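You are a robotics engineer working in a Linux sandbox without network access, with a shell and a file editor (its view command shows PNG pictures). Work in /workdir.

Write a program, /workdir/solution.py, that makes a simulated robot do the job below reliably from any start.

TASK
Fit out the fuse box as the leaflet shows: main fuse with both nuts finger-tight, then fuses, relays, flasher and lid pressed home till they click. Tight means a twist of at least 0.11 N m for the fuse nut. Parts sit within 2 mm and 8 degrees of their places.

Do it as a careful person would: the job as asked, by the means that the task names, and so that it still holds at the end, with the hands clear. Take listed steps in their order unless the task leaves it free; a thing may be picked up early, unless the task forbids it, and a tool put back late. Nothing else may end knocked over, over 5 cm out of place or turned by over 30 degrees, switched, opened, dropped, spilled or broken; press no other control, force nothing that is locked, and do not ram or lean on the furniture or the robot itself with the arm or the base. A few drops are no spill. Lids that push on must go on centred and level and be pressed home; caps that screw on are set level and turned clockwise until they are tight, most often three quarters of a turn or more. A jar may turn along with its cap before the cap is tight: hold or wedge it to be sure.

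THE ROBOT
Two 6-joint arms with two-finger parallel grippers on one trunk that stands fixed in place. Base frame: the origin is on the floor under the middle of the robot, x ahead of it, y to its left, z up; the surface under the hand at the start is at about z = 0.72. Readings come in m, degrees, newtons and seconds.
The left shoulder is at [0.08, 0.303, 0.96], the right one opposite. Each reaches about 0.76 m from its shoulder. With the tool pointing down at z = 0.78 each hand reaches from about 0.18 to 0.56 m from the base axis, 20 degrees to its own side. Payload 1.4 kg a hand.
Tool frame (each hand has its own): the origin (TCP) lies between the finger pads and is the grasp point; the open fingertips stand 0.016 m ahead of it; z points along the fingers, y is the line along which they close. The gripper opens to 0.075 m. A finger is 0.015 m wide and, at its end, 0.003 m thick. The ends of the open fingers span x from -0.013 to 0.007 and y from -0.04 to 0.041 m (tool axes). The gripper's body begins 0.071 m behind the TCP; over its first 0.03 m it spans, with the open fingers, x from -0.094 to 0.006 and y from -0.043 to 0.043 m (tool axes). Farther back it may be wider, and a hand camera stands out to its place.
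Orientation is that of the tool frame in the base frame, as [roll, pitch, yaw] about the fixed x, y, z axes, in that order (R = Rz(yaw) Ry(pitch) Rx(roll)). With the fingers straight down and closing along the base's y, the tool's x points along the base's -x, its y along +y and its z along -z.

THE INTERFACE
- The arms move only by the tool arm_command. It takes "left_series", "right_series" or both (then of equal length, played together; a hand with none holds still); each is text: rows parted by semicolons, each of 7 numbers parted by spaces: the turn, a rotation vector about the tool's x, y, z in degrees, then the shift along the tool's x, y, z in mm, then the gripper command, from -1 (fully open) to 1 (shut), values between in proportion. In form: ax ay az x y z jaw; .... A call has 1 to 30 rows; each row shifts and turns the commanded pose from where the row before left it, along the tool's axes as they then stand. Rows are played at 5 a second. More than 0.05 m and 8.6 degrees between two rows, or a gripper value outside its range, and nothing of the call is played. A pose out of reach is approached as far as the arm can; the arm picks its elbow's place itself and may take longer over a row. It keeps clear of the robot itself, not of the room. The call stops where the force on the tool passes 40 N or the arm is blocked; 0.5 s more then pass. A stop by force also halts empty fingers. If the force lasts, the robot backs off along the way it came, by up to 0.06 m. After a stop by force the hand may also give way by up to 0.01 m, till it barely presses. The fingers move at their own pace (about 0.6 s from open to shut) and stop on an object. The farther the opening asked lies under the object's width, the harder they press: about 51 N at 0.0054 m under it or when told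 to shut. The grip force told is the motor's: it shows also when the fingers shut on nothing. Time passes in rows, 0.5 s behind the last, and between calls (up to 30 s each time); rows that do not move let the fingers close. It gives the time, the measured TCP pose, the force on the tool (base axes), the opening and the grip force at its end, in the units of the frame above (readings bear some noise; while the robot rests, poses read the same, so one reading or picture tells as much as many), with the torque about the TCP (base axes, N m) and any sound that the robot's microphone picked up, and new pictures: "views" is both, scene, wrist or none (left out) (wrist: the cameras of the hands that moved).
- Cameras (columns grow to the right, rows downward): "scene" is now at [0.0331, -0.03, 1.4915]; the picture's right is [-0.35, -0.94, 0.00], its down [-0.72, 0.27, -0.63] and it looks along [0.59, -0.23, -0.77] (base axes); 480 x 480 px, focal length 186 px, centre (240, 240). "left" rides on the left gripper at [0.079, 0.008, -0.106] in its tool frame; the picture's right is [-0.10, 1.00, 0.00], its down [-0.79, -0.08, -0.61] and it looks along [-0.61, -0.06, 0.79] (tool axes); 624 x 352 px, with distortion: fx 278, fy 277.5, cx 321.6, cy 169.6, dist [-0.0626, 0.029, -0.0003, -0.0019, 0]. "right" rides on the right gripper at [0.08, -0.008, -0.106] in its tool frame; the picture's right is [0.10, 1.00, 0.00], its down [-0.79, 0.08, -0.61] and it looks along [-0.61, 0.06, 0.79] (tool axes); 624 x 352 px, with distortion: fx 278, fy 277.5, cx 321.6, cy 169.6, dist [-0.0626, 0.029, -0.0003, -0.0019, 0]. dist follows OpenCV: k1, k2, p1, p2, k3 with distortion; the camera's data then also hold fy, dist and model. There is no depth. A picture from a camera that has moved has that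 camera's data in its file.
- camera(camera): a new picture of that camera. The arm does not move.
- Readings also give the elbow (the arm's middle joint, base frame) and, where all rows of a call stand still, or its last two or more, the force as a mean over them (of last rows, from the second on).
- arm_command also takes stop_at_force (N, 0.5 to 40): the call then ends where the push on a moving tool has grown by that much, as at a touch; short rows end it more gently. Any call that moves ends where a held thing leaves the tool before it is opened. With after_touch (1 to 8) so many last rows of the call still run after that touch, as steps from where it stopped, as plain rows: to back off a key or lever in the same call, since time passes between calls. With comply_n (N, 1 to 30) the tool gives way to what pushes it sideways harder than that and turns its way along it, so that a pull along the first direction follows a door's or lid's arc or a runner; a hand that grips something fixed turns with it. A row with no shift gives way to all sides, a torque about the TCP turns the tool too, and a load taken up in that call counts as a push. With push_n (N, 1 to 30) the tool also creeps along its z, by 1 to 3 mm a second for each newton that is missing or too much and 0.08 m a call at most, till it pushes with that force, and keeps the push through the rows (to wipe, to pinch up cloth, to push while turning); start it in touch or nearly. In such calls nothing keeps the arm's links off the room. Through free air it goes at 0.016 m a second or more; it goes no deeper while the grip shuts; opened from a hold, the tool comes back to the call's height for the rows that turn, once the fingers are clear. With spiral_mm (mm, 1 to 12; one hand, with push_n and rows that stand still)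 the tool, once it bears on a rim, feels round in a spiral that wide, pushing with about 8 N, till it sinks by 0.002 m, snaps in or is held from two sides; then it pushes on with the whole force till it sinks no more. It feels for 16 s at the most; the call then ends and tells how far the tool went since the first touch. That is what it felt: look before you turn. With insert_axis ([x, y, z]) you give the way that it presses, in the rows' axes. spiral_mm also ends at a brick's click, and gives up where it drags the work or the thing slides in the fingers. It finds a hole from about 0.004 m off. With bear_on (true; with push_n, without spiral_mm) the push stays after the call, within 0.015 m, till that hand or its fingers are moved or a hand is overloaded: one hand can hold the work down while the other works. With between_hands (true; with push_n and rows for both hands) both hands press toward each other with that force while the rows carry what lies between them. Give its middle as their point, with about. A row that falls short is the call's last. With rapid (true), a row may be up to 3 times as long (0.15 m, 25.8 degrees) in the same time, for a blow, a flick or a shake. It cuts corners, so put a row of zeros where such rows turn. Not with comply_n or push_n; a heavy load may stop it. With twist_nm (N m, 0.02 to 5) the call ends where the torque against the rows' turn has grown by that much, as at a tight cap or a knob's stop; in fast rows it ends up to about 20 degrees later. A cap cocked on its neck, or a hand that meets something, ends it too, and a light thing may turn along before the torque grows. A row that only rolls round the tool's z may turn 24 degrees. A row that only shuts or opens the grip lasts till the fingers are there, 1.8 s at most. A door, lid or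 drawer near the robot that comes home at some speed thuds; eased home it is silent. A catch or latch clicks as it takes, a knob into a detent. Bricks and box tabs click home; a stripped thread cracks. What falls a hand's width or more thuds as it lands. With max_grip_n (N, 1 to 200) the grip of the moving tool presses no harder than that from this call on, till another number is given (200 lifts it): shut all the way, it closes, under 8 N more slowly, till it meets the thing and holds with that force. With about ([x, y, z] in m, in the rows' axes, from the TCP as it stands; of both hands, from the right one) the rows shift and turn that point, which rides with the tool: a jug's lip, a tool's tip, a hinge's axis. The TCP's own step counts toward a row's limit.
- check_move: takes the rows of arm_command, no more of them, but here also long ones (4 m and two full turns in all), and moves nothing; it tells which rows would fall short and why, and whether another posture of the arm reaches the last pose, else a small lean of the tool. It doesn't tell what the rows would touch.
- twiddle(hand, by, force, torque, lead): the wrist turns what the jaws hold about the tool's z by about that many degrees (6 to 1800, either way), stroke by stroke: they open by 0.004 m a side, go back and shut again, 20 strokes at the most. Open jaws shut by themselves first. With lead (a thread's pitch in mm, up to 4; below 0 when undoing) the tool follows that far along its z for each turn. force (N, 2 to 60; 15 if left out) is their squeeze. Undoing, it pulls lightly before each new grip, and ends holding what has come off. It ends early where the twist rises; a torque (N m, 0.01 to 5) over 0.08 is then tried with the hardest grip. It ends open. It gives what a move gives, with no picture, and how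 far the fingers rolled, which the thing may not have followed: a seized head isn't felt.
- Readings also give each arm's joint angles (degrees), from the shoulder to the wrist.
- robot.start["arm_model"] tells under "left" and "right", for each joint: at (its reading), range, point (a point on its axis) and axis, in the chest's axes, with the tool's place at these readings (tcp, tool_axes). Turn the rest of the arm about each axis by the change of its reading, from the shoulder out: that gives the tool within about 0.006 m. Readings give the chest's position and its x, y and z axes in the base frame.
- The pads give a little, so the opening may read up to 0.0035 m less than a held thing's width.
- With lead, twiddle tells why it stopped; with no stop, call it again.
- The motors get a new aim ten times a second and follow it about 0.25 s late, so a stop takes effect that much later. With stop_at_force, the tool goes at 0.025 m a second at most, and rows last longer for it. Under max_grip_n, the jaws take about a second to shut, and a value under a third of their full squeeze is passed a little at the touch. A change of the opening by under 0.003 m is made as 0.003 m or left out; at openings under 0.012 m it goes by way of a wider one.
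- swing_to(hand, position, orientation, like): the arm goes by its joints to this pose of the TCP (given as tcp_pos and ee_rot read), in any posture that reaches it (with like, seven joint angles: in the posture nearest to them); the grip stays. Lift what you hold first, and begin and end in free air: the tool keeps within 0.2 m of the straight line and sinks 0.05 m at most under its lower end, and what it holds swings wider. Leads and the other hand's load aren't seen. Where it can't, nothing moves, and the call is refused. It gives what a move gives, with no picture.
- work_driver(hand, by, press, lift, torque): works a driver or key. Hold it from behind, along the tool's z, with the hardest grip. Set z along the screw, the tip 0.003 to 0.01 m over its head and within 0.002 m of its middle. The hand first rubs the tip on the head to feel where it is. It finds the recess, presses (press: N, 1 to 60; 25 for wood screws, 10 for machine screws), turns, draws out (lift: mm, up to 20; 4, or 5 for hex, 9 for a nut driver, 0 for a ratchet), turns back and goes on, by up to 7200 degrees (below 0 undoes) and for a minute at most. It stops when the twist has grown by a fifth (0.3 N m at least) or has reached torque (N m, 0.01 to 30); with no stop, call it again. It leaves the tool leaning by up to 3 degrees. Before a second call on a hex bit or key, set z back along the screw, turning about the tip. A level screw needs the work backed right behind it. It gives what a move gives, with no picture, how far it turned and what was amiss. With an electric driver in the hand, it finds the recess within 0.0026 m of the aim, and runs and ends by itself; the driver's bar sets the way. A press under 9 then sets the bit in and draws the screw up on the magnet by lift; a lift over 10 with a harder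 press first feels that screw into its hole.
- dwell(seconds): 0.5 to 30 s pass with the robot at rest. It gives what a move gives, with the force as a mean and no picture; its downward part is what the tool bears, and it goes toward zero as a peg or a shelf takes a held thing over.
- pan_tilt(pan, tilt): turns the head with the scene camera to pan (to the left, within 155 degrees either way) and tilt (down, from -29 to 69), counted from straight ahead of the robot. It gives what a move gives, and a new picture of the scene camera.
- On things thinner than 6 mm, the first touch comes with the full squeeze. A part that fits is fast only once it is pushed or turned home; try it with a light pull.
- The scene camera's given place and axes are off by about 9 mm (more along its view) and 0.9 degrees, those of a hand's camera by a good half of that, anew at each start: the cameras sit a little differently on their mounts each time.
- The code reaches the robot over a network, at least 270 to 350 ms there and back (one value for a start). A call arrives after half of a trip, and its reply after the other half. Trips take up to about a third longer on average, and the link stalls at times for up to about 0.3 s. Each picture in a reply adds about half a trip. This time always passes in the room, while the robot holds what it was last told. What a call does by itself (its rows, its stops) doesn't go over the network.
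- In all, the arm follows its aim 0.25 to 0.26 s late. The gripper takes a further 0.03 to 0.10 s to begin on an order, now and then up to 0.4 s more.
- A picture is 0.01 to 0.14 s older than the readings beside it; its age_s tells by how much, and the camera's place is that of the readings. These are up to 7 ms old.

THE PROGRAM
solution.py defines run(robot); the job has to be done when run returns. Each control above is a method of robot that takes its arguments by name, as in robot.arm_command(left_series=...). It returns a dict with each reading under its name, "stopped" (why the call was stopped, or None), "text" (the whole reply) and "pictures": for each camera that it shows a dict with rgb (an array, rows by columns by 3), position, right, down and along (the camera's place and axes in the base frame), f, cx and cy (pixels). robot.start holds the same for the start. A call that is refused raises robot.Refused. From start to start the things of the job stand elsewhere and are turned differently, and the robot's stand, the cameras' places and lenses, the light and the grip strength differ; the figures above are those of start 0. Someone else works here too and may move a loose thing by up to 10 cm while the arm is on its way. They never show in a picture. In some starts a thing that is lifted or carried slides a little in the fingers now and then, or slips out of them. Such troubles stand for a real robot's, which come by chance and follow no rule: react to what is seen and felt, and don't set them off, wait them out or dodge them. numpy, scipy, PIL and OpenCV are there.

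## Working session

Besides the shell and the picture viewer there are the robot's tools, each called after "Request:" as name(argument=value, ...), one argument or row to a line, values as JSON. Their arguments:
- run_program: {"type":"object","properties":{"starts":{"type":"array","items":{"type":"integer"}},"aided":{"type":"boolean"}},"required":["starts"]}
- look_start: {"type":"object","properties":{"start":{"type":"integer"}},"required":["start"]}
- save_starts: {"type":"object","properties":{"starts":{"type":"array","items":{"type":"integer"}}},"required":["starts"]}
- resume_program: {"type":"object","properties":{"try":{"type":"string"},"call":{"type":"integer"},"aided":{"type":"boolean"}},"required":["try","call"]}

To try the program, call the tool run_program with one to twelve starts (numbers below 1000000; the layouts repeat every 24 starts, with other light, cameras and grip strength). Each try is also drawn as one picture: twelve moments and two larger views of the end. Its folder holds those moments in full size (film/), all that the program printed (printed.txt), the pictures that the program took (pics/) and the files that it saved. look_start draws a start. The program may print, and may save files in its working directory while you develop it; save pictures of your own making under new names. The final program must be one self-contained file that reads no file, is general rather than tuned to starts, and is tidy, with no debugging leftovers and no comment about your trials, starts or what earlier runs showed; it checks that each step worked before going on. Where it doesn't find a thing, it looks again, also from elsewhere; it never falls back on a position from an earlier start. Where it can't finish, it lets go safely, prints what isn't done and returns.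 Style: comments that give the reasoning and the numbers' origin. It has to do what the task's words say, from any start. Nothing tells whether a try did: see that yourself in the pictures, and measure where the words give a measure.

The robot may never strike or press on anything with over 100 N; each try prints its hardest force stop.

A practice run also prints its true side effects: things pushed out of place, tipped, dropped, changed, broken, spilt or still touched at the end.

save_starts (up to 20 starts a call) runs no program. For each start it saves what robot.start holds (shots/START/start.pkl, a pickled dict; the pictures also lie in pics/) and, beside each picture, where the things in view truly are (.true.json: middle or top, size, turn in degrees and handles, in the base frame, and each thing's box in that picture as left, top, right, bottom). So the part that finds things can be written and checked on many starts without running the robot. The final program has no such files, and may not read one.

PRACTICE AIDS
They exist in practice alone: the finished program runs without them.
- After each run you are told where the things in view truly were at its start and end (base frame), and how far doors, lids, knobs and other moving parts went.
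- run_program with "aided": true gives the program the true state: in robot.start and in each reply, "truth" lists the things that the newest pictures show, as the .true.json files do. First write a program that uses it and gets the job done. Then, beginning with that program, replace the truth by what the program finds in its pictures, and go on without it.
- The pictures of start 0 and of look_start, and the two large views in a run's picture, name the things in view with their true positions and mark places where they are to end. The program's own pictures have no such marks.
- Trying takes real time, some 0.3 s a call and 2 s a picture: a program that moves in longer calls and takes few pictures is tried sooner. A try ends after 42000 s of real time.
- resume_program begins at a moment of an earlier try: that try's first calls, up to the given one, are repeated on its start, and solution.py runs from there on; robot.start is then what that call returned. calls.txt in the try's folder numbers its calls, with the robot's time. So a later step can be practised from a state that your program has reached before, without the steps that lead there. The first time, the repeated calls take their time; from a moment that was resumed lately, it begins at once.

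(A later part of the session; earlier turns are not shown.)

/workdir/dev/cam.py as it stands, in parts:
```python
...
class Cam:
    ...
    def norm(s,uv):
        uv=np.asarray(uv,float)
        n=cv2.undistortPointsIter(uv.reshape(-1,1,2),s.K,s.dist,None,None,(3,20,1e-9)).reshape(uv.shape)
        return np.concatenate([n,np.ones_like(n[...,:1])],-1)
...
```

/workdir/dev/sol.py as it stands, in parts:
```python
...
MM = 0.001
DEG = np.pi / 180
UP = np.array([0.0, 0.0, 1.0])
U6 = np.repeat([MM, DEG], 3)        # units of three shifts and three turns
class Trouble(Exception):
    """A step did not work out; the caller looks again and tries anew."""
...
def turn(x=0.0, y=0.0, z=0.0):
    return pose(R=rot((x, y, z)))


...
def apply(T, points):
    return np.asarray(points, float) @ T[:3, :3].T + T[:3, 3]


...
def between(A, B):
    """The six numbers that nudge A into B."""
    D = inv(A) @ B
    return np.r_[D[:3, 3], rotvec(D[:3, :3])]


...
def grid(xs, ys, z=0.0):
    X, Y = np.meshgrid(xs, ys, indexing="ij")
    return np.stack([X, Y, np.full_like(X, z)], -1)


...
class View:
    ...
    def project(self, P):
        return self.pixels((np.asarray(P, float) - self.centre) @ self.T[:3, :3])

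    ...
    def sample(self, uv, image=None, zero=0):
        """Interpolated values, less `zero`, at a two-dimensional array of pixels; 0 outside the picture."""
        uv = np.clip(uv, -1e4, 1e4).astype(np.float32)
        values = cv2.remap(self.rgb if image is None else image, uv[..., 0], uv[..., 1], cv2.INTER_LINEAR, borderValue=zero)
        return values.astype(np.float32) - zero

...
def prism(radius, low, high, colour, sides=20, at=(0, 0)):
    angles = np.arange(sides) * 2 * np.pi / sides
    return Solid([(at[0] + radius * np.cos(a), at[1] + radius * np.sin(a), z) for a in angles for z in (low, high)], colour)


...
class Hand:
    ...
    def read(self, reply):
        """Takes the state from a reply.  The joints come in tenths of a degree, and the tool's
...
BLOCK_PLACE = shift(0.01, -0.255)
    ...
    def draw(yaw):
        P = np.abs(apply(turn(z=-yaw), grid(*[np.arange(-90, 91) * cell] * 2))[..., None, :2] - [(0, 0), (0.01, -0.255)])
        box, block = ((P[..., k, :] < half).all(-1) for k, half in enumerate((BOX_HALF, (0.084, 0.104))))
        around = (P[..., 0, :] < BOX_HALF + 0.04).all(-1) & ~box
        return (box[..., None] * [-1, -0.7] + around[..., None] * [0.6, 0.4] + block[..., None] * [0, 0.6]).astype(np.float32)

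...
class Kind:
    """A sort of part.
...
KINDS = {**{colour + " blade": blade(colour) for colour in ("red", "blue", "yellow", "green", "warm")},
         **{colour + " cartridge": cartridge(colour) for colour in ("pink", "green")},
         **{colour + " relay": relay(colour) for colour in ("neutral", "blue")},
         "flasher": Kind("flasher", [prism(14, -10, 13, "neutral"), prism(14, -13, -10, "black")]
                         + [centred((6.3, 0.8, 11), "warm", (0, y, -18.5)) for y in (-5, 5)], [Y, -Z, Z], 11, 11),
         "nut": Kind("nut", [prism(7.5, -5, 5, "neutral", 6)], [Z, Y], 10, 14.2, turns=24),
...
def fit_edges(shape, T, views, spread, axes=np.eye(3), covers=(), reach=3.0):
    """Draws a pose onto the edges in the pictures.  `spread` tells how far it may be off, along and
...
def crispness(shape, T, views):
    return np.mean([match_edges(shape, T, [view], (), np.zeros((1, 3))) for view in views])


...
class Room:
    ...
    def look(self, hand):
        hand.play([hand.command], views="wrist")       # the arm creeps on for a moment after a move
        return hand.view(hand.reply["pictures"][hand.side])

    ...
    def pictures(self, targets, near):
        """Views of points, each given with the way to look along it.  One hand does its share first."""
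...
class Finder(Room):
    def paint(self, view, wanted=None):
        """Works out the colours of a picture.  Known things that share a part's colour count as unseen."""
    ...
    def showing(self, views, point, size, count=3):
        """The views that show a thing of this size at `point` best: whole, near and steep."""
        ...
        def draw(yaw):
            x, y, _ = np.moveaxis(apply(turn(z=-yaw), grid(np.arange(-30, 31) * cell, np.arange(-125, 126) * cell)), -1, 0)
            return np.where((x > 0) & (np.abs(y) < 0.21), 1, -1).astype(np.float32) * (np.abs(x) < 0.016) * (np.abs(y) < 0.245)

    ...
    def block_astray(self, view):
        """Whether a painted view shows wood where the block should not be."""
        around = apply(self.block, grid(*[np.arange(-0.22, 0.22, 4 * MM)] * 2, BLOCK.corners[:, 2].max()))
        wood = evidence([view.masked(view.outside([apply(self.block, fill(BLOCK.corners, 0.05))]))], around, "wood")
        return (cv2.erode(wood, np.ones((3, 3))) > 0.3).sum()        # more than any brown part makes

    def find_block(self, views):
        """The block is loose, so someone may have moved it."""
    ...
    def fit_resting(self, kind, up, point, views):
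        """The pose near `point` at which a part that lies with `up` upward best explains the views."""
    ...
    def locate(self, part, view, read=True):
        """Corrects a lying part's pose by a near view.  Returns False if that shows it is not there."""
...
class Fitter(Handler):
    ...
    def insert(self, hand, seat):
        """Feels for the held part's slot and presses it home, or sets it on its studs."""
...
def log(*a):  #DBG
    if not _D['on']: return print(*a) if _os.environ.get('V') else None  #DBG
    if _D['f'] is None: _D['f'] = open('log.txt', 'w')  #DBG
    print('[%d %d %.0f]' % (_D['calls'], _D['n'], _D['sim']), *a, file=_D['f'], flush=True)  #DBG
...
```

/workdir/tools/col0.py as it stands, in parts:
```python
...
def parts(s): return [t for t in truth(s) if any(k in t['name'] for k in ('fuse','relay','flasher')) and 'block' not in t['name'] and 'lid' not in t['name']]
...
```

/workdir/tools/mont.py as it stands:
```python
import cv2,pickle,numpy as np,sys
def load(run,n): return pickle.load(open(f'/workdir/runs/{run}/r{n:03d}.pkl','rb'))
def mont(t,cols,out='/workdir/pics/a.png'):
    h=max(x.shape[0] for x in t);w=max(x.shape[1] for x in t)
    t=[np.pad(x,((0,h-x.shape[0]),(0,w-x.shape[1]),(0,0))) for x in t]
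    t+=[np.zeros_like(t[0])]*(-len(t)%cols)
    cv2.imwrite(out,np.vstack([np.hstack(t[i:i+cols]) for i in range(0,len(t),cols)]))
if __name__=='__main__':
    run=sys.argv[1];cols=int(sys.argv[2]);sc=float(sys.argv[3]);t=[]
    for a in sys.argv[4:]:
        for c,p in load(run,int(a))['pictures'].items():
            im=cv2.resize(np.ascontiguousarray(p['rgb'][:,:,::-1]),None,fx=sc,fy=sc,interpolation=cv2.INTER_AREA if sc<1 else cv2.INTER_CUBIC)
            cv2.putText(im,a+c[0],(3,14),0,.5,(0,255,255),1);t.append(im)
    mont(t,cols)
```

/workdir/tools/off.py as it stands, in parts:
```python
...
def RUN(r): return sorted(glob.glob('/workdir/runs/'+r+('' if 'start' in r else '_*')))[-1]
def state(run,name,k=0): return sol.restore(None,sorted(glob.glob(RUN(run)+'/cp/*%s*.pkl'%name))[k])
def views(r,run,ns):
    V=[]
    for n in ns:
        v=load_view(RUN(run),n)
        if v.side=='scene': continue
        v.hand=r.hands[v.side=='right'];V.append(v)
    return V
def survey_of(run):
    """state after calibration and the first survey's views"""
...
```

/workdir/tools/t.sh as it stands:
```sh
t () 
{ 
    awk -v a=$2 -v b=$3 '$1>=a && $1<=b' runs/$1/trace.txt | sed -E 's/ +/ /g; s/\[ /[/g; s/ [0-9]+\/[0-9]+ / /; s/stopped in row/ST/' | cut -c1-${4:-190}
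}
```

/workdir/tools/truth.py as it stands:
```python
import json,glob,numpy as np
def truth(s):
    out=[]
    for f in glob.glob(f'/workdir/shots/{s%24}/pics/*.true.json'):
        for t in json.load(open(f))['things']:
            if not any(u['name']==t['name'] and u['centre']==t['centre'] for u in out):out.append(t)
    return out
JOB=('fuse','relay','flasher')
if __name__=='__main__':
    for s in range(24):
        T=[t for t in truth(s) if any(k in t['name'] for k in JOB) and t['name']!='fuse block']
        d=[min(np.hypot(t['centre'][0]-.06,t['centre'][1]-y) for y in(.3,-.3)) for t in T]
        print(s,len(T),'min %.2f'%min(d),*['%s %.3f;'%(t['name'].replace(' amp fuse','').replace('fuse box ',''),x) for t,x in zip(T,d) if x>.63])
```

```bash
cd /workdir && cat > /tmp/b3.py <<'E'
import sys; sys.path.insert(0,'/workdir/tools')
from off import *
r=state('044_start42','found'); o=[]
for n in list(range(230,360)):
    for v in views(r,'044_start42',[n]): r.paint(v); o.append((n,int(r.block_astray(v))))
print([x for x in o if x[1]>3])
V=views(r,'044_start42',range(500,583,2))
for v in V: r.paint(v)
r.find_block(V); print(between(r.box@BLOCK_PLACE,r.block)/U6)
E
python3 /tmp/b3.py; tools/l 044_start42 940 1190 ' box |settled|checkpoint|cand|faces|print|locate' 130 | head -30; ls runs/044_start42/ | head -20
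```

```text
[(353, 109), (354, 24), (355, 42), (356, 29)]
[-27.64 -13.76  -0.83  -0.16   0.36 -11.22]
[940 294 2543] FOUND right nut
[940 294 2543] DRAG 40 A cartridge left [-56.29 32.5 0 ] [19.81 75.1 56.73 -3 85.64 85.14] [-0 -0.74 -0.67]
[952 296 2592] dragged [0.7 0.2 0.3]
[972 303 2636] FOUND 40 A cartridge 0.93 [0.69 0.02 0.73] [1 -0 0]
[972 303 2636] DRAG 40 A cartridge left [-56.29 32.5 0 ] [19.86 75.21 56.49 -2.88 85.64 85.14] [-0 -0.74 -0.67]
[983 305 2666] dragged [-0.1 -0.3 -0.3]
[1000 311 2705] FOUND 40 A cartridge 0.94 [0.69 0.02 0.73] [1 -0 -0]
[1000 311 2705] DRAG 40 A cartridge left [-60.62 35 0 ] [19.84 75.55 55.76 -2.5 85.64 85.15] [-0 -0.74 -0.67]
[1019 313 2750] dragged [-0.1 0.4 -0.7]
[1042 321 2800] FOUND 40 A cartridge 0.93 [0.69 0.02 0.73] [1 -0 0]
[1042 321 2800] DRAG 20 A#3 left [-73.61 42.5 0 ] [22.06 78.11 51.98 -1.22 92.47 -88.81] [-0 0.74 -0.67]
[1060 323 2842] dragged [-1.1 -0.6 0.6]
[1079 330 2884] FOUND 20 A#3 0.84 [0.73 0.09 0.72] [-0 1 -0]
[1079 330 2884] DRAG 20 A#3 left [-73.61 42.5 0 ] [20.81 76.96 53.47 -0.23 116.59 90.65] [-0.28 -0.74 -0.61]
[1096 332 2930] dragged [0.9 -0.6 0.2]
[1109 337 2958] FOUND 20 A#3 0.85 [0.73 0.09 0.72] [-0 1 0]
[1109 337 2958] DRAG 20 A#3 left [-73.61 42.5 0 ] [21.94 78.66 50.78 -0.57 92.46 -88.82] [-0 0.74 -0.67]
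[1121 339 2990] dragged [0.1 -0.1 0.4]
[1137 345 3025] FOUND 20 A#3 0.86 [0.73 0.09 0.72] [-0 1 -0]
[1137 345 3025] TROUBLE no grip can lift the 10 A#4 
[1154 349 3068] FOUND 10 A#4 0.81 [0.72 -0.01 0.72] [-0 1 0]
[1154 349 3068] DRAG 10 A#4 right [-50 -86.6 0 ] [20.51 90.16 26.03 16.77 89.82 88.24] [-0 0.74 -0.67]
[1170 351 3109] dragged [1.1 0.5 -0.9]
[1183 356 3136] FOUND 10 A#4 0.85 [0.72 -0.01 0.72] [0 1 0]
[1183 356 3136] TROUBLE no grip can lift the 10 A#4 
[1188 356 3153] PICK main fuse left [0 0 1] [0 1 0] 10 0 0.0105 0.0420
calls.txt
cp
film
film.png
h
log.txt
pics
printed.txt
s
solution.py
trace.txt
v
```

```bash
cd /workdir && source tools/t.sh; t 044_start42 1154 1173 150; tools/vv 044_start42 2 350 351
```

```text
1154 3068.4 send r tip [659.43 -38.46 783.69] q [29.08 67.61 53.6 21.51 95.62 -85.28] F [0.09 0.18 -0.2 ] M [0. 0. 0.] op 0.075 0.1 
1155 3072.0 send r tip [659.49 -38.61 783.69] q [29.07 67.61 53.6 21.51 95.62 -85.29] F [0.09 -0.1 0.08] M [0. 0. -0.03] op 0.0 45.3 
1156 3079.2 send r tip [697.08 -16.55 755.3 ] q [20.56 80.21 40.6 13.6 89.61 88.21] F [-2.5 -1.7 0.1] M [0.07 0.01 0.01] op 0.0 45.2 
1157 3080.8 send r tip [701.42 -17.45 759.93] q [20.32 79.85 41.49 11.52 89.39 88.32] F [4.7 1.5 0.3] M [-0.05 0. 0. ] op 0.0 45.1 
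1158 3082.0 rebase r tip [700.52 -17.65 757.52] q [20.33 80.08 41.31 11.81 89.39 88.32] F [-0.1 -0.1 0.4] M [0.03 -0.02 0.01] op 0.0 45.4 
1159 3083.2 send r tip [700.51 -17.61 757.47] q [20.33 80.09 41.31 11.81 89.4 88.32] F [-1.3 -0.3 0.13] M [0. -0.04 0.02] op 0.0 45.5 
1160 3085.7 send r tip [709.87 -12.97 733.7 ] q [20.49 88.09 29. 16.11 89.68 88.18] F [-1.2 -0.8 0.7] M [0. 0.01 0.03] op 0.0 45.5 
1161 3086.9 send r tip [709.91 -13.05 733.71] q [20.49 88.09 29. 16.11 89.68 88.18] F [-0.15 0.22 -0.16] M [0.01 0. -0.02] op 0.0 44.7 
1162 3089.1 send r tip [716.38 -10.06 735.37] q [20.53 90.51 23.91 17.5 89.69 87.7 ] F [-1. 0. 0.2] M [0.02 -0.03 0. ] op 0.0 45.7 
1163 3091.1 send r tip [710.91 -11.78 726.69] q [20.55 90.49 24.9 18.1 89.7 87.79] F [-1. -0.4 1.4] M [-0.01 -0.01 -0.01] op 0.0 45.0 
1164 3092.9 send r tip [717.24 -8.92 736.73] q [20.61 90.88 22.8 18.11 89.77 87.73] F [0.1 0. -0.4] M [0. -0.03 -0.03] op 0.0 45.1 
1165 3094.8 send r tip [714.05 -10.5 726.21] q [20.57 90.9 25.32 15.83 89.72 87.89] F [0.1 0. 1.3] M [0.01 0. 0.02] op 0.0 45.6 
1166 3096.7 send r tip [711.02 -11.55 725.8 ] q [20.57 90.9 24.11 18.61 89.71 87.91] F [1.1 -0.3 -0.2] M [0.12 -0.1 -0.07] op 0.0 45.2 
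1167 3098.9 send r tip [711.65 -11.2 726.31] q [20.57 90.98 24. 18.41 89.68 87.88] F [-0.3 -0.9 1. ] M [-0.01 0.02 0.03] op 0.0 45.0 
1168 3100.4 send r tip [712.38 -10.93 727.79] q [20.57 90.96 23.77 18.48 89.7 87.92] F [1. 0.7 0.2] M [0.01 0.01 -0.01] op 0.0 45.0 
1169 3103.0 send r tip [713.65 -10.75 726.45] q [20.53 91.48 23.29 18. 89.62 87.91] F [-2.2 -0.3 0.5] M [-0.01 -0.04 0. ] op 0.0 45.4 
1170 3109.2 send r tip [656.8 -90.26 720.59] q [13.89 69.41 73.23 -7.57 83.4 83.29] F [1.1 0.5 -0.9] M [0.01 0.05 0.04] op 0.0 45.4 
1171 3112.8 send r tip [647.47 -91.69 759.36] q [13.87 61.77 79.1 -5.99 83.21 83.13] F [-0.4 0.6 0.6] M [0. -0.03 -0.02] op 0.0 45.4 
1172 3117.2 send r tip [592.48 -133.74 823.72] q [8.1 61.4 50.9 52.99 73.6 78.11] F [1.2 -0.6 0.3] M [0.02 0. 0.01] op 0.0 45.1 
1173 3118.4 rebase r tip [592.61 -133.59 823.77] q [8.11 61.43 50.83 53.01 73.61 78.12] F [-0.1 -0.3 -0.3] M [-0.03 0. 0.01] op 0.0 45.1 
```

```bash
cd /workdir && tools/ed <<'E'
sub('s6', "> 0.3).sum()        # more than any brown part makes", "> 0.3).sum() > 8        # more than any brown part makes",
'''    def find_block(self, views):
        """The block is loose, so someone may have moved it."""
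        cell = 2 * MM
''', '''    def find_block(self):
        """The block is loose, so it may have been moved."""
        views = self.pictures([(apply(self.block, (0, y, 0)), -UP) for y in (-0.06, 0.06)], 0.28)
        for view in views:
            self.paint(view)
        cell = 2 * MM
''',
'''        for _ in range(2):
            missing = [part for part in self.parts if part.T is None]
''', '''        for view in views:
            self.paint(view)
        if any(map(self.block_astray, views)):
            self.find_block()
        for _ in range(2):
            missing = [part for part in self.parts if part.T is None]
''')
sub('s8', '''        if not self.locate(part, self.look(hand)) and not part.doubted:
            part.doubted = True        # if it is found here again, it was only glare
            raise Trouble("the %s is not where it was" % part.name)
''', '''        view = self.look(hand)
        if (not self.locate(part, view) or self.block_astray(view)) and not part.doubted:
            part.doubted = True        # if it is found here again, it was only glare
            raise Trouble("the %s or the block is not where it was" % part.name)
''')
E
python3 - <<'E'
import json,glob
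for s in range(24):
    n=set()
    for f in glob.glob('/workdir/shots/%d/pics/*.true.json'%s)+glob.glob('/workdir/shots/%d/*.true.json'%s):
        d=json.load(open(f)); L=d if isinstance(d,list) else d.get('things',d)
        n|={tuple(t.get('centre',t.get('middle',()))) for t in L if 'nut' in t['name']}
    print(s,n,end='; ')
E
grep -h "FOUND.*nut" runs/0{31,33,4}*_start*/log.txt /dev/null | wc -l; for d in runs/*_start{18,42}; do echo $d $(grep -h "FOUND.*nut" $d/log.txt 2>/dev/null| head -2|cut -d']' -f2); done
```

```text
0 {(0.445, -0.114, 0.725), (0.503, -0.306, 0.725)}; 1 {(0.592, 0.038, 0.725), (0.367, 0.197, 0.725)}; 2 {(0.274, 0.115, 0.725)}; 3 {(0.347, 0.01, 0.725)}; 4 {(0.372, 0.244, 0.725), (0.394, 0.195, 0.725)}; 5 {(0.391, 0.403, 0.725)}; 6 {(0.54, 0.162, 0.725), (0.291, 0.238, 0.725)}; 7 {(0.581, 0.088, 0.725)}; 8 {(0.374, -0.086, 0.725), (0.49, 0.046, 0.725)}; 9 {(0.375, 0.207, 0.725)}; 10 {(0.585, 0.208, 0.725), (0.608, 0.024, 0.725)}; 11 {(0.548, 0.31, 0.725), (0.393, 0.059, 0.725)}; 12 {(0.459, -0.073, 0.725), (0.578, 0.315, 0.725)}; 13 {(0.636, -0.219, 0.725)}; 14 {(0.309, 0.185, 0.725)}; 15 {(0.316, 0.139, 0.725), (0.521, 0.036, 0.725)}; 16 {(0.346, -0.191, 0.725)}; 17 {(0.311, 0.045, 0.725), (0.415, 0.277, 0.725)}; 18 {(0.373, 0.038, 0.725)}; 19 {(0.678, -0.001, 0.725)}; 20 {(0.535, 0.061, 0.725)}; 21 {(0.671, -0.138, 0.725)}; 22 {(0.273, -0.033, 0.725)}; 23 {(0.554, 0.089, 0.725)}; 62
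runs/013_start18
runs/014_start18
runs/017_start18
runs/033_start18 FOUND left nut 0.75 [0.37 0.04 0.72 FOUND right nut 0.41 [0.52 0.64 0.73
runs/036_start18 FOUND left nut 0.73 [0.37 0.04 0.72 FOUND right nut 0.56 [0.47 0.6 0.72
runs/044_start42 FOUND left nut 0.84 [0.37 0.04 0.72 FOUND right nut 0.42 [0.48 0.61 0.73
```

```bash
cd /workdir && cat > tools/mos.py <<'E'
import sys; sys.path.insert(0,'/workdir/tools')
from off import *
def mosaic(r,V,xs,ys,z=-0.024):
    P=apply(r.box,grid(xs,ys,z)); best=np.zeros(P.shape[:2]); im=np.zeros(P.shape)
    for v in V:
        rays=P-v.centre; uv=v.project(P); w=(v.sample(uv,v.free)>0.99)*(rays@v.T[:3,2]>0.5*np.linalg.norm(rays,axis=-1))*rays[...,2]**2/(rays**2).sum(-1)**1.5
        c=v.sample(uv)*150/np.median(v.rgb[v.free>0]); m=w>best; im[m]=c[m]; best[m]=w[m]
    return np.ascontiguousarray(im.clip(0,255).astype(np.uint8)[::-1,::-1,::-1])
if __name__=='__main__':
    r,V=survey_of(sys.argv[1]); a=[float(x)/1000 for x in sys.argv[2:]] or [-.3,.32,-.5,.5,.0009]
    cv2.imwrite('/workdir/pics/a.png',mosaic(r,V[:27],np.arange(a[0],a[1],a[4]),np.arange(a[2],a[3],a[4])))
E
python3 tools/mos.py 044_start42
```

```text
(no output)
```

View /workdir/pics/a.png

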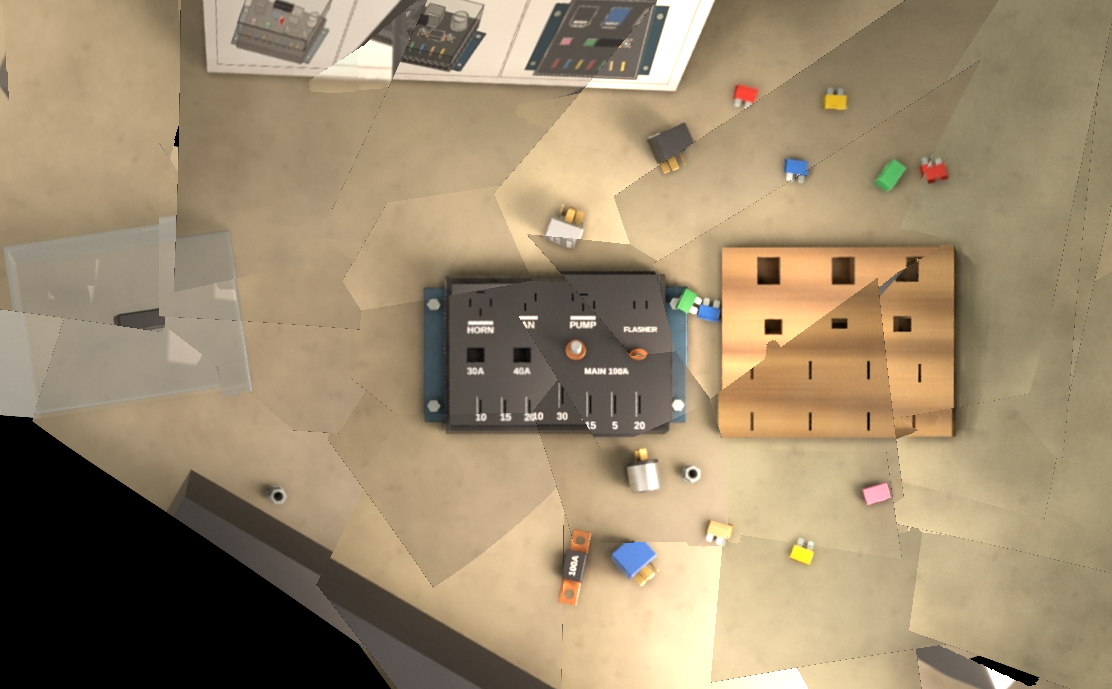

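```bash
cd /workdir && for d in runs/0{31,33,36,39,4}*_start*; do [ -f $d/log.txt ] && echo -n "$(basename $d | sed 's/_start/:/') $(grep -h "FOUND.*nut" $d/log.txt 2>/dev/null| head -2|awk '{printf "%s ",$7}'); "; done | tr ';' '\n' | grep '0\.' | tr '\n' ';'; echo; cat tools/tfind.py; tools/l 044_start43 300 420 ' box |settled|checkpoint|print' 110 | grep -E "nut" | head -20
```

```text
031:13 0.87 0.77 ; 031:15 0.74 0.66 ; 031:22 0.83 0.77 ; 031:4 0.78 0.69 ; 033:10 0.84 0.76 ; 033:11 0.92 0.72 ; 033:12 0.71 0.69 ; 033:16 0.84 0.64 ; 033:18 0.75 0.41 ; 033:19 0.79 0.75 ; 033:23 0.93 0.84 ; 033:3 0.86 0.85 ; 036:10 0.87 0.86 ; 036:11 0.93 0.81 ; 036:12 0.75 0.63 ; 036:16 0.91 0.79 ; 036:18 0.73 0.56 ; 036:19 0.92 0.92 ; 036:23 0.91 0.89 ; 036:3 0.92 0.87 ; 044:24 0.94 0.88 ; 044:25 0.82 0.68 ; 044:27 0.91 0.89 ; 044:34 0.69 0.65 ; 044:36 0.87 0.80 ; 044:38 0.85 0.73 ; 044:42 0.84 0.42 ; 044:43 0.82 0.81 ; 045:43 0.86 ;
import sys;sys.path.insert(0,'/workdir/tools')
from off import *
from truth import truth
t=[]
for run in sys.argv[1:] or ALL:
    r,V=survey_of(run); t0=time.time(); r.find_leaflet(V); r.detect(V,.25); t2=time.time()
    T=truth(int(run.split('start')[-1])); o=[]
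    for p in r.parts:
        if p.T is None: o.append('MISSING %s;'%p.name); t.append(np.zeros((88,88,3),np.uint8)); continue
        c=apply(p.T,(p.kind.shape.low+p.kind.shape.high)/2); th=min(T,key=lambda t:np.linalg.norm(t['centre']-c)); d=np.linalg.norm(th['centre']-c)/MM
        if d<15 and not any(w in p.name for w in {"ten":["10 A"],"fifteen":["15 A"],"twenty":["20 A"],"thirty":["30 A f"],"five":["5 A"]}.get(th["name"].split()[0],[th["name"].replace("fuse ","").replace("box ","").split()[0]])): o.append("WRONG %s=%s;"%(p.name,th["name"]))
        if p.score<.5 or 7<d<25: o.append('%s %.2f %s %.0f;'%(p.name,p.score,th['name'] if d<25 else '',d))
        v=(r.showing(V,p.T[:3,3],.01) or V)[0]; size=2.2*278*(p.kind.shape.high-p.kind.shape.low).max()/np.linalg.norm(v.centre-c)*(.6 if p.kind.name in('lid','main') else 1)
        t.append(cv2.resize(draw(v,[(p.kind.shape,p.T)],c,size,176/size),(88,88),interpolation=cv2.INTER_AREA))
    print(run[9:],'%.1fs'%(t2-t0),*o)
    pickle.dump((r.leaflet,[p.T for p in r.parts]),open('/workdir/dev/found%s.pkl'%run.split('start')[-1],'wb'))
mont(t,18)
[302 94 755] faces nut [0.9 2.96 0.77 3.18]
[302 94 755] faces nut [0.45 2.12 0.28 1.83]
[302 94 755] faces nut [0.49 2.25 0.47 1.57]
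[302 94 755] cand neutral nut 0.90 [83.84 159.13 -23.06] True
[302 94 755] cand neutral nut 0.49 [202.27 415.34 -23.09] False
[302 94 755] cand neutral nut 0.45 [135.92 308.15 -23.07] False
[305 95 762] faces nut [0.78 2.79 0.72 3.08]
[305 95 762] faces nut [0.45 2.12 0.28 1.83]
[305 95 762] faces nut [0.49 2.25 0.47 1.57]
[305 95 762] cand neutral nut 0.72 [83.94 157.51 -21.6 ] True
[305 95 762] cand neutral nut 0.49 [202.27 415.34 -23.09] False
[305 95 762] cand neutral nut 0.45 [135.92 308.15 -23.07] False
[305 95 762] FOUND left nut 0.72 [0.64 0.07 0.73] [0 1 -0]
[305 95 762] PICK left nut left [0 1 -0] [0 0 -1] 50 25 0.0110 0.0260
[309 96 778] locate left nut 0.87 shown 1.00 True [-1.11 0.6 -0.39] [0 -0 -7.15]
[322 99 810] faces nut [0.86 3.18 0.77 3.34]
[322 99 810] faces nut [0.28 0.41 0.19 0.37]
[322 99 810] faces nut [0.31 2.16 0.36 2.54]
[322 99 810] faces nut [0.37 1.87 0.27 2.75]
[322 99 810] faces nut [0.31 2.33 0.15 2.53]
```

```bash
cd /workdir && cat > tools/crop.py <<'E'
import sys; sys.path.insert(0,'/workdir/tools')
from off import *
def crops(run,ns,p,mm=40,px=120,r=None):
    r=r or state(run,'calibrated'); o=[]
    for v in views(r,run,ns):
        c=v.project(np.array(p)); d=np.linalg.norm(p-v.centre)
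        if not(10<c[0]<614 and 10<c[1]<342) or (p-v.centre)@v.T[:3,2]<.5*d or d>.3: continue
        s=278*mm*MM/((p-v.centre)@v.T[:3,2]); o.append(cv2.resize(draw(v,[],np.array(p),s,px/s+1e-3,'%d %.0f'%(v.n,d/MM)),(px,px)))
    return o
E
cat > /tmp/c.py <<'E'
import sys; sys.path.insert(0,'/workdir/tools')
from crop import *
run='044_start43'; r=state(run,'calibrated'); o=[]
L=[l for l in open(RUN(run)+'/log.txt') if 'FOUND left nut' in l and '[0.' in l]
for l in L[:12]:
    n=int(l.split()[1]); a=[float(x) for x in re.findall(r'-?\d+\.\d*',l.split('left nut')[1])]; print(n,a)
    o+=crops(run,[n-1,n,n+1],np.array(a[1:4]),50,r=r)[:3]
mont(o,9)
E
python3 /tmp/c.py
```

```text
88 [0.82, 0.65, 0.06, 0.73, -0.0, 1.0, 0.0]
95 [0.72, 0.64, 0.07, 0.73, 0.0, 1.0, -0.0]
100 [0.76, 0.64, 0.06, 0.73, -0.0, 1.0, 0.0]
107 [0.75, 0.64, 0.07, 0.73, 0.0, 1.0, -0.0]
158 [0.68, 0.32, 0.0, 0.73, 0.0, 1.0, -0.0]
174 [0.78, 0.32, -0.0, 0.73, 0.0, 1.0, 0.0]
190 [0.77, 0.32, -0.0, 0.73, 0.0, 1.0, 0.0]
697 [0.73, 0.32, 0.0, 0.73, 0.0, 1.0, -0.0]
713 [0.72, 0.32, 0.0, 0.73, -0.0, 1.0, 0.0]
```

View /workdir/pics/a.png

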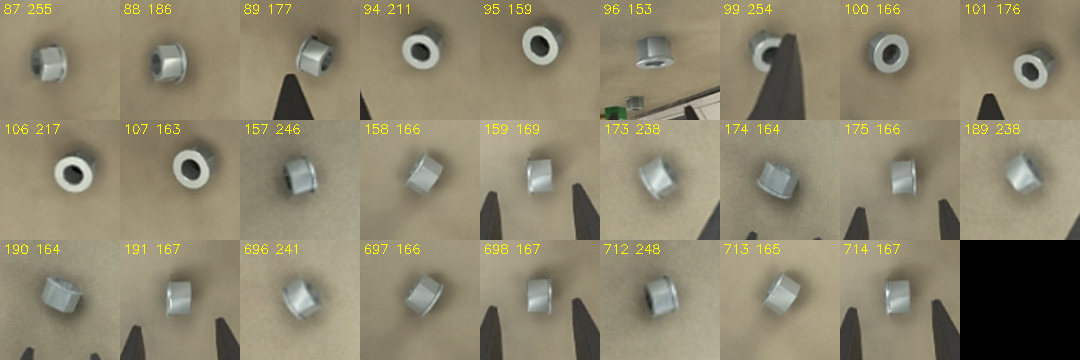

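```bash
cd /workdir
tail -32 runs/043_start23/solution.py; source tools/t.sh; t 043_start23 1 60 135 | tail -32
```

```text
    if not _D['on']: return  #DBG
    if size is None: size = float(np.clip(2.6 * 278 * (shapes[0][0].high - shapes[0][0].low).max() / np.linalg.norm(shapes[0][1][:3, 3] - v.centre), 60, 400))  #DBG
    _os.makedirs('s', exist_ok=True); _S.append(0)  #DBG
    cv2.imwrite('s/%04d.jpg' % len(_S), cv2.resize(draw(v, shapes, centre, size, 240.01 / size, '%d%s %s' % (v.n, v.hand.side[0], text)), (240, 240)))  #DBG
def keep_held(v, kind, T, r):  #DBG
    if not _D['on']: return  #DBG
    _os.makedirs('h', exist_ok=True); _pk.dump(([k for k, x in KINDS.items() if x is kind][0], T, [(h.tool(), h.opening, h.load is not None) for h in r.hands]), open('h/%04d.pkl' % v.n, 'wb'))  #DBG

def fresh(robot, name='found'):
    import glob
    s = int(_os.getcwd().split('start')[-1]); r = restore(robot, sorted(glob.glob('/workdir/runs/*_start%d/cp/*_%s.pkl' % (s, name)))[-1])
    for h in r.hands: h.command = h.q.copy()
    for p, n in zip(r.parts, parts_list()): p.seat = n.seat
    return s, r

def tr(h, text):
    h.play([h.command] * 2, views='both')
    log(text, apply(h.tool(), (0, 0, TIP)) / MM, h.force, h.moment, h.opening, h.heard, [(t['name'][:5], t['centre'], t['yaw'], t['tilt'], t['foot_top_z']) for t in h.reply['truth'] if 'block' in t['name'] or 'ten' in t['name'] and t['centre'][1] < -0.3])
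def run(robot):
    s, r = fresh(robot); _D['limit'] = 9 * 60
    def withdraw(h, distance=0):
        T = h.tool(); tr(h, 'start'); foot = apply(h.grip, h.load.kind.foot)
        for k in range(1, 6):
            h.settle(shift(z=2 * k * MM) @ T, foot); tr(h, 'lift %d' % (2 * k))
        for axis in (Y, X, Z):
            for k in range(3):
                for a in (4, -4): h.go(shift(z=10 * MM) @ T @ pose(foot, rot(axis * a * DEG)) @ pose(-foot), learn=False)
                tr(h, 'wiggle %s' % axis)
        raise _Stop()
    r.withdraw = withdraw
    try: r.bring(r.parts[12])
    except _Stop: pass
29 44.8 send r tip [476.01 -374.71 745.74] q [-17.38 43.7 96.69 30.11 84.59 53.12] F [0.5 -0.5 -2.4] M [-0.02 0.1 -0.01] op 0.004 54.6 
30 46.0 send r tip [476.37 -373.78 745.71] q [-17.15 43.69 96.68 30.1 84.8 53.17] F [0.2 0.6 -0.1] M [0. 0.06 0.01] op 0.004 54.0 
31 47.1 send r tip [476.27 -374.16 745.7 ] q [-17.2 43.68 96.68 30.1 84.81 53.19] F [0.4 -0.3 -2. ] M [-0.03 0.06 0.01] op 0.004 54.1 
32 48.3 send r tip [476.27 -374.27 745.69] q [-17.18 43.67 96.69 30.09 84.9 53.19] F [0.2 0.2 -2.6] M [-0.02 0.12 -0.02] op 0.004 53.9 
33 49.5 send r tip [476.11 -374.74 745.68] q [-17.25 43.67 96.69 30.09 84.89 53.11] F [-0.1 -0.8 -2.4] M [-0.04 0.1 -0.04] op 0.004 54.
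34 50.7 send r tip [476.17 -374.69 745.69] q [-17.24 43.67 96.69 30.09 84.89 53.16] F [0.1 0.4 -1.9] M [-0.02 0.09 -0.02] op 0.004 54.0
35 51.9 send r tip [476.1 -375.44 745.61] q [-17.34 43.69 96.68 30.08 84.9 53.11] F [-0.5 0.9 -0.5] M [-0.03 0.11 -0.01] op 0.004 53.9 
36 53.1 send r tip [476.13 -375. 745.54] q [-17.23 43.68 96.67 30.09 85.02 53.11] F [0.1 0.7 -0.2] M [-0.08 0.1 -0.03] op 0.004 53.9 
37 54.3 send r tip [476.2 -375.06 745.59] q [-17.24 43.67 96.68 30.09 85.03 53.2 ] F [0.1 0.1 -2.5] M [0.01 0.12 0.01] op 0.004 53.9 
38 55.5 send r tip [476.2 -374.95 745.59] q [-17.22 43.68 96.67 30.09 85.03 53.16] F [0.07 -0.26 -0.77] M [-0.01 0.09 -0.01] op 0.004 5
39 57.3 send r tip [476.33 -376.08 745.94] q [-17.49 43.7 96.61 30.11 84.72 53.1 ] F [1. -0.9 -2.7] M [-0.06 0.12 -0.04] op 0.004 53.8 
40 58.9 send r tip [475.98 -376.06 745.86] q [-17.52 43.68 96.68 30.1 84.69 53.14] F [0.8 0.9 -2.9] M [-0.04 0.15 -0.01] op 0.004 53.9 
41 60.5 send r tip [475.77 -376.44 746.24] q [-17.65 43.62 96.73 30.11 84.52 53.13] F [1.3 -1. -2.6] M [-0.03 0.12 0. ] op 0.004 54.1 
42 62.1 send r tip [475.84 -375.69 746.26] q [-17.57 43.62 96.73 30.13 84.47 53.14] F [0.1 0.1 -1.8] M [-0.06 0.11 -0.01] op 0.004 53.7
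43 63.7 send r tip [477.56 -375.18 748.78] q [-17.16 43.19 96.71 30.12 85.09 53.13] F [0.5 -0.2 -2.4] M [-0.02 0.13 -0.01] op 0.004 54.
44 65.3 send r tip [476.65 -375.13 747.52] q [-17.58 43.48 96.72 30.12 84.19 53.19] F [-0.3 -0.6 -1.5] M [-0.04 0.15 -0.02] op 0.004 54
45 66.5 send r tip [476.97 -373.96 747.59] q [-17.29 43.43 96.72 30.11 84.46 53.17] F [0.4 -0.8 -2.3] M [0.01 0.06 -0.02] op 0.004 53.8
46 67.7 send r tip [476.67 -374.01 747.46] q [-17.29 43.41 96.79 30.09 84.53 53.17] F [0.1 0.2 -1.8] M [-0.01 0.11 0.01] op 0.004 54.2 
47 68.9 send r tip [476.67 -374.01 747.46] q [-17.29 43.41 96.79 30.09 84.53 53.17] F [1. -0.3 -2.1] M [0.01 0.11 -0.04] op 0.004 53.5 
48 70.1 send r tip [476.35 -374.82 747.35] q [-17.39 43.41 96.8 30.1 84.57 53.12] F [0. -0.3 -1.7] M [0.01 0.11 -0.01] op 0.004 53.8 
49 71.3 send r tip [476.38 -374.38 747.23] q [-17.27 43.41 96.8 30.1 84.7 53.16] F [1.1 -0.9 -1.5] M [0. 0.12 -0.06] op 0.004 54.0 
50 72.5 send r tip [475.76 -374.5 746.93] q [-17.29 43.39 96.9 30.1 84.78 53.2 ] F [-0.4 1.3 -1.8] M [0.01 0.09 -0.06] op 0.004 53.3 
51 73.6 send r tip [475.96 -374.17 747. ] q [-17.19 43.37 96.89 30.09 84.87 53.19] F [0.9 0.4 -2.7] M [-0.02 0.13 -0.02] op 0.004 54.0 
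52 74.8 send r tip [475.91 -374.77 747.11] q [-17.28 43.36 96.89 30.1 84.87 53.2 ] F [1.2 -0.4 -2.5] M [0.03 0.08 0.03] op 0.004 53.8 
53 76.0 send r tip [476.29 -373.56 746.98] q [-17.01 43.36 96.87 30.08 85.09 53.22] F [1.5 -0.5 -1.8] M [0. 0.1 -0.03] op 0.004 54.3 
54 77.2 send r tip [476.08 -373.88 746.94] q [-17.05 43.37 96.87 30.11 85.1 53.2 ] F [0.6 0.6 -1.7] M [0.02 0.11 -0.01] op 0.004 54.1 
55 78.4 send r tip [476.12 -374.19 747.23] q [-17.05 43.3 96.89 30.1 85.2 53.19] F [0.2 -0.6 -2.1] M [0.03 0.07 -0.01] op 0.0037 53.9 
56 79.6 send r tip [476.02 -374.68 747.22] q [-17.11 43.3 96.89 30.11 85.21 53.2 ] F [1.5 -1. -2.7] M [0. 0.07 -0.02] op 0.0037 53.8 
57 80.8 send r tip [475.87 -375.1 747.25] q [-17.18 43.29 96.89 30.11 85.19 53.12] F [1.2 -0.3 -2.2] M [-0.03 0.11 -0.05] op 0.0037 54.
58 82.0 send r tip [475.82 -373.64 746.8 ] q [-16.86 43.31 96.92 30.12 85.49 53.21] F [0.6 -0.5 -2.2] M [-0.03 0.09 -0.05] op 0.0037 54
59 83.2 send r tip [475.84 -373.75 746.9 ] q [-16.88 43.29 96.92 30.13 85.49 53.2 ] F [0.5 0.1 -2.4] M [-0.03 0.1 -0.01] op 0.0037 53.9
60 84.4 send r tip [475.94 -373.95 747.27] q [-16.88 43.23 96.93 30.12 85.54 53.19] F [0.6 -0.8 -1.9] M [-0.01 0.07 -0.02] op 0.0037 54
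```

```bash
cd /workdir && grep -E "start|lift|wiggle|PICK" runs/043_start23/log.txt | sed -E 's/ +/ /g' | cut -c1-230
```

```text
[0 0 0] restore /workdir/runs/036_start23/cp/0000500.2_found.pkl 0.0
[0 0 0] PICK 10 A fuse of slot 4 right [0. 0. 1.] [0. 1. 0.] 0 0 0.0070 0.0211
[16 2 29] start [ 477.68 -374.29 744.93] [ 0.45 -0.2 -0.33] [-0.04 0.09 -0.05] 0.004 [('ten a', [0.479, -0.375, 0.739], 19.0, 1, [0.73, 0.749])]
[38 2 56] lift 2 [ 476.2 -374.95 745.59] [ 0.07 -0.26 -0.77] [-0.01 0.09 -0.01] 0.004 [('ten a', [0.477, -0.375, 0.74], 19.0, 1, [0.73, 0.75])]
[61 2 86] lift 4 [ 475.76 -373.9 747.21] [ 0.95 -0.18 -2.2 ] [ 0. 0.08 -0.01] 0.0037 [('ten a', [0.477, -0.375, 0.741], 19.0, 2, [0.732, 0.751])]
[77 2 106] lift 6 [ 477.07 -374.25 749.57] [ 0.35 -0.09 -2.19] [-0.02 0.04 -0.02] 0.0037 [('ten a', [0.478, -0.376, 0.744], 19.0, 2, [0.734, 0.753])]
[87 2 120] lift 8 [ 477.09 -374.6 752.41] [ 0.14 -0.11 -2.32] [0. 0.04 0.01] 0.0037 [('ten a', [0.478, -0.376, 0.747], 19.0, 2, [0.737, 0.756])]
[91 2 126] lift 10 [ 477.58 -374.6 754.22] [ 0.02 0.18 -1.68] [-0.03 0.07 -0.01] 0.0037 [('ten a', [0.479, -0.375, 0.748], 19.0, 3, [0.739, 0.758])]
[94 2 131] wiggle [0. 1. 0.] [ 472.54 -372.36 757.87] [ 0.37 0.24 -1.65] [0.01 0.12 0.01] 0.0037 [('ten a', [0.474, -0.373, 0.752], 18.0, 4, [0.742, 0.762])]
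[97 2 136] wiggle [0. 1. 0.] [ 472.48 -371.48 760.34] [ 0.28 -0.5 -1.29] [0.04 0.13 0.02] 0.0037 [('ten a', [0.474, -0.372, 0.755], 19.0, 5, [0.745, 0.765])]
[100 2 142] wiggle [0. 1. 0.] [ 472.54 -371.28 759.63] [-0.71 0.33 -1.52] [0.01 0.1 0.01] 0.0037 [('ten a', [0.474, -0.372, 0.754], 19.0, 5, [0.744, 0.764])]
[103 2 147] wiggle [1. 0. 0.] [ 472.11 -374.28 754.87] [ 0.85 -0.12 -1.92] [0.01 0.11 0.02] 0.0037 [('ten a', [0.473, -0.375, 0.748], 19.0, 3, [0.739, 0.758])]
[106 2 153] wiggle [1. 0. 0.] [ 474.08 -374.53 755.38] [-0.09 -0.2 -1.97] [0.03 0.06 0. ] 0.0037 [('ten a', [0.475, -0.376, 0.749], 19.0, 3, [0.739, 0.758])]
[109 2 158] wiggle [1. 0. 0.] [ 474.85 -374.4 756.45] [ 0.12 -0.44 -1.62] [0.01 0.04 0.01] 0.0037 [('ten a', [0.476, -0.375, 0.75], 19.0, 3, [0.74, 0.759])]
```

```bash
cd /workdir && cat > /tmp/n.py <<'E'
import sys; sys.path.insert(0,'/workdir/tools')
from crop import *
K=Kind("nut", [prism(7.3, -5, 5, "neutral", 6),prism(7.6,-5.01,-3.8,"neutral",24)], [Z, Y], 10, 14.2, turns=24)
def test(r,T,V):
    o=[]
    for F in (T,T@turn(x=np.pi)):
        c=[]
        for roll in (0,20,40):
            S=fit_edges(K.shape,F@turn(z=roll*DEG),V,np.array([1,1,.3,2,2,8])*U6,reach=2)[0]; c.append((crispness(K.shape,S,V),S))
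        o.append(max(c,key=lambda x:x[0]))
    return o
ims=[]
for s in (24,25,27,34,36,38,42,43):
    run='044_start%d'%s; r=state(run,'found'); L=open(RUN(run)+'/log.txt').read().splitlines()
    n=int([l for l in L if 'checkpoint found' in l][0].split()[1]); V=views(r,run,range(n-30,n+1))
    for v in V: r.paint(v)
    for p in r.parts[1:3]:
        seen=r.showing(V,p.T[:3,3],.008)
        if not seen: continue
        a,b=test(r,p.T,seen); print(s,'%.2f %.2f'%(a[0],b[0]),end='; '); ims.append(draw(seen[0],[(K.shape,a[1])],None,40,3))
print()
run='044_start43'; r=state(run,'found')
for n,p in [(88,(.65,.06)),(95,(.64,.07)),(100,(.64,.06)),(107,(.64,.07)),(158,(.32,0)),(174,(.32,0)),(190,(.32,0)),(697,(.32,0)),(713,(.32,0))]:
    V=views(r,run,range(n-3,n+1))
    for v in V: r.paint(v)
    p=np.r_[p,.725]; seen=r.showing(V,p,.008); T=r.fit_resting(KINDS['nut'],Y,p,seen)[1]; T=r.fit_resting(KINDS['nut'],Y,T[:3,3],seen)[1]
    a,b=test(r,T,seen); print(n,'%.2f %.2f'%(a[0],b[0]),end='; '); ims.append(draw(seen[0],[(K.shape,max(a,b,key=lambda x:x[0])[1])],None,40,3))
mont(ims,9)
E
python3 /tmp/n.py
```

```text
24 2.34 2.49; 24 2.77 2.88; 25 2.39 2.61; 25 2.40 3.03; 27 2.61 2.37; 27 3.57 2.69; 34 3.19 2.95; 34 2.99 2.86; 36 3.59 2.72; 36 2.58 2.63; 38 3.87 3.08; 38 2.27 2.42; 42 2.43 2.44; 42 2.61 3.03; 43 2.86 3.15; 43 3.28 3.01; 
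88 2.86 2.56; 95 3.12 3.02; 100 2.91 3.09; 107 3.28 3.20; 158 2.31 2.32; 174 2.58 2.84; 190 2.69 2.46; 697 2.28 2.37; 713 2.47 2.37; 
```

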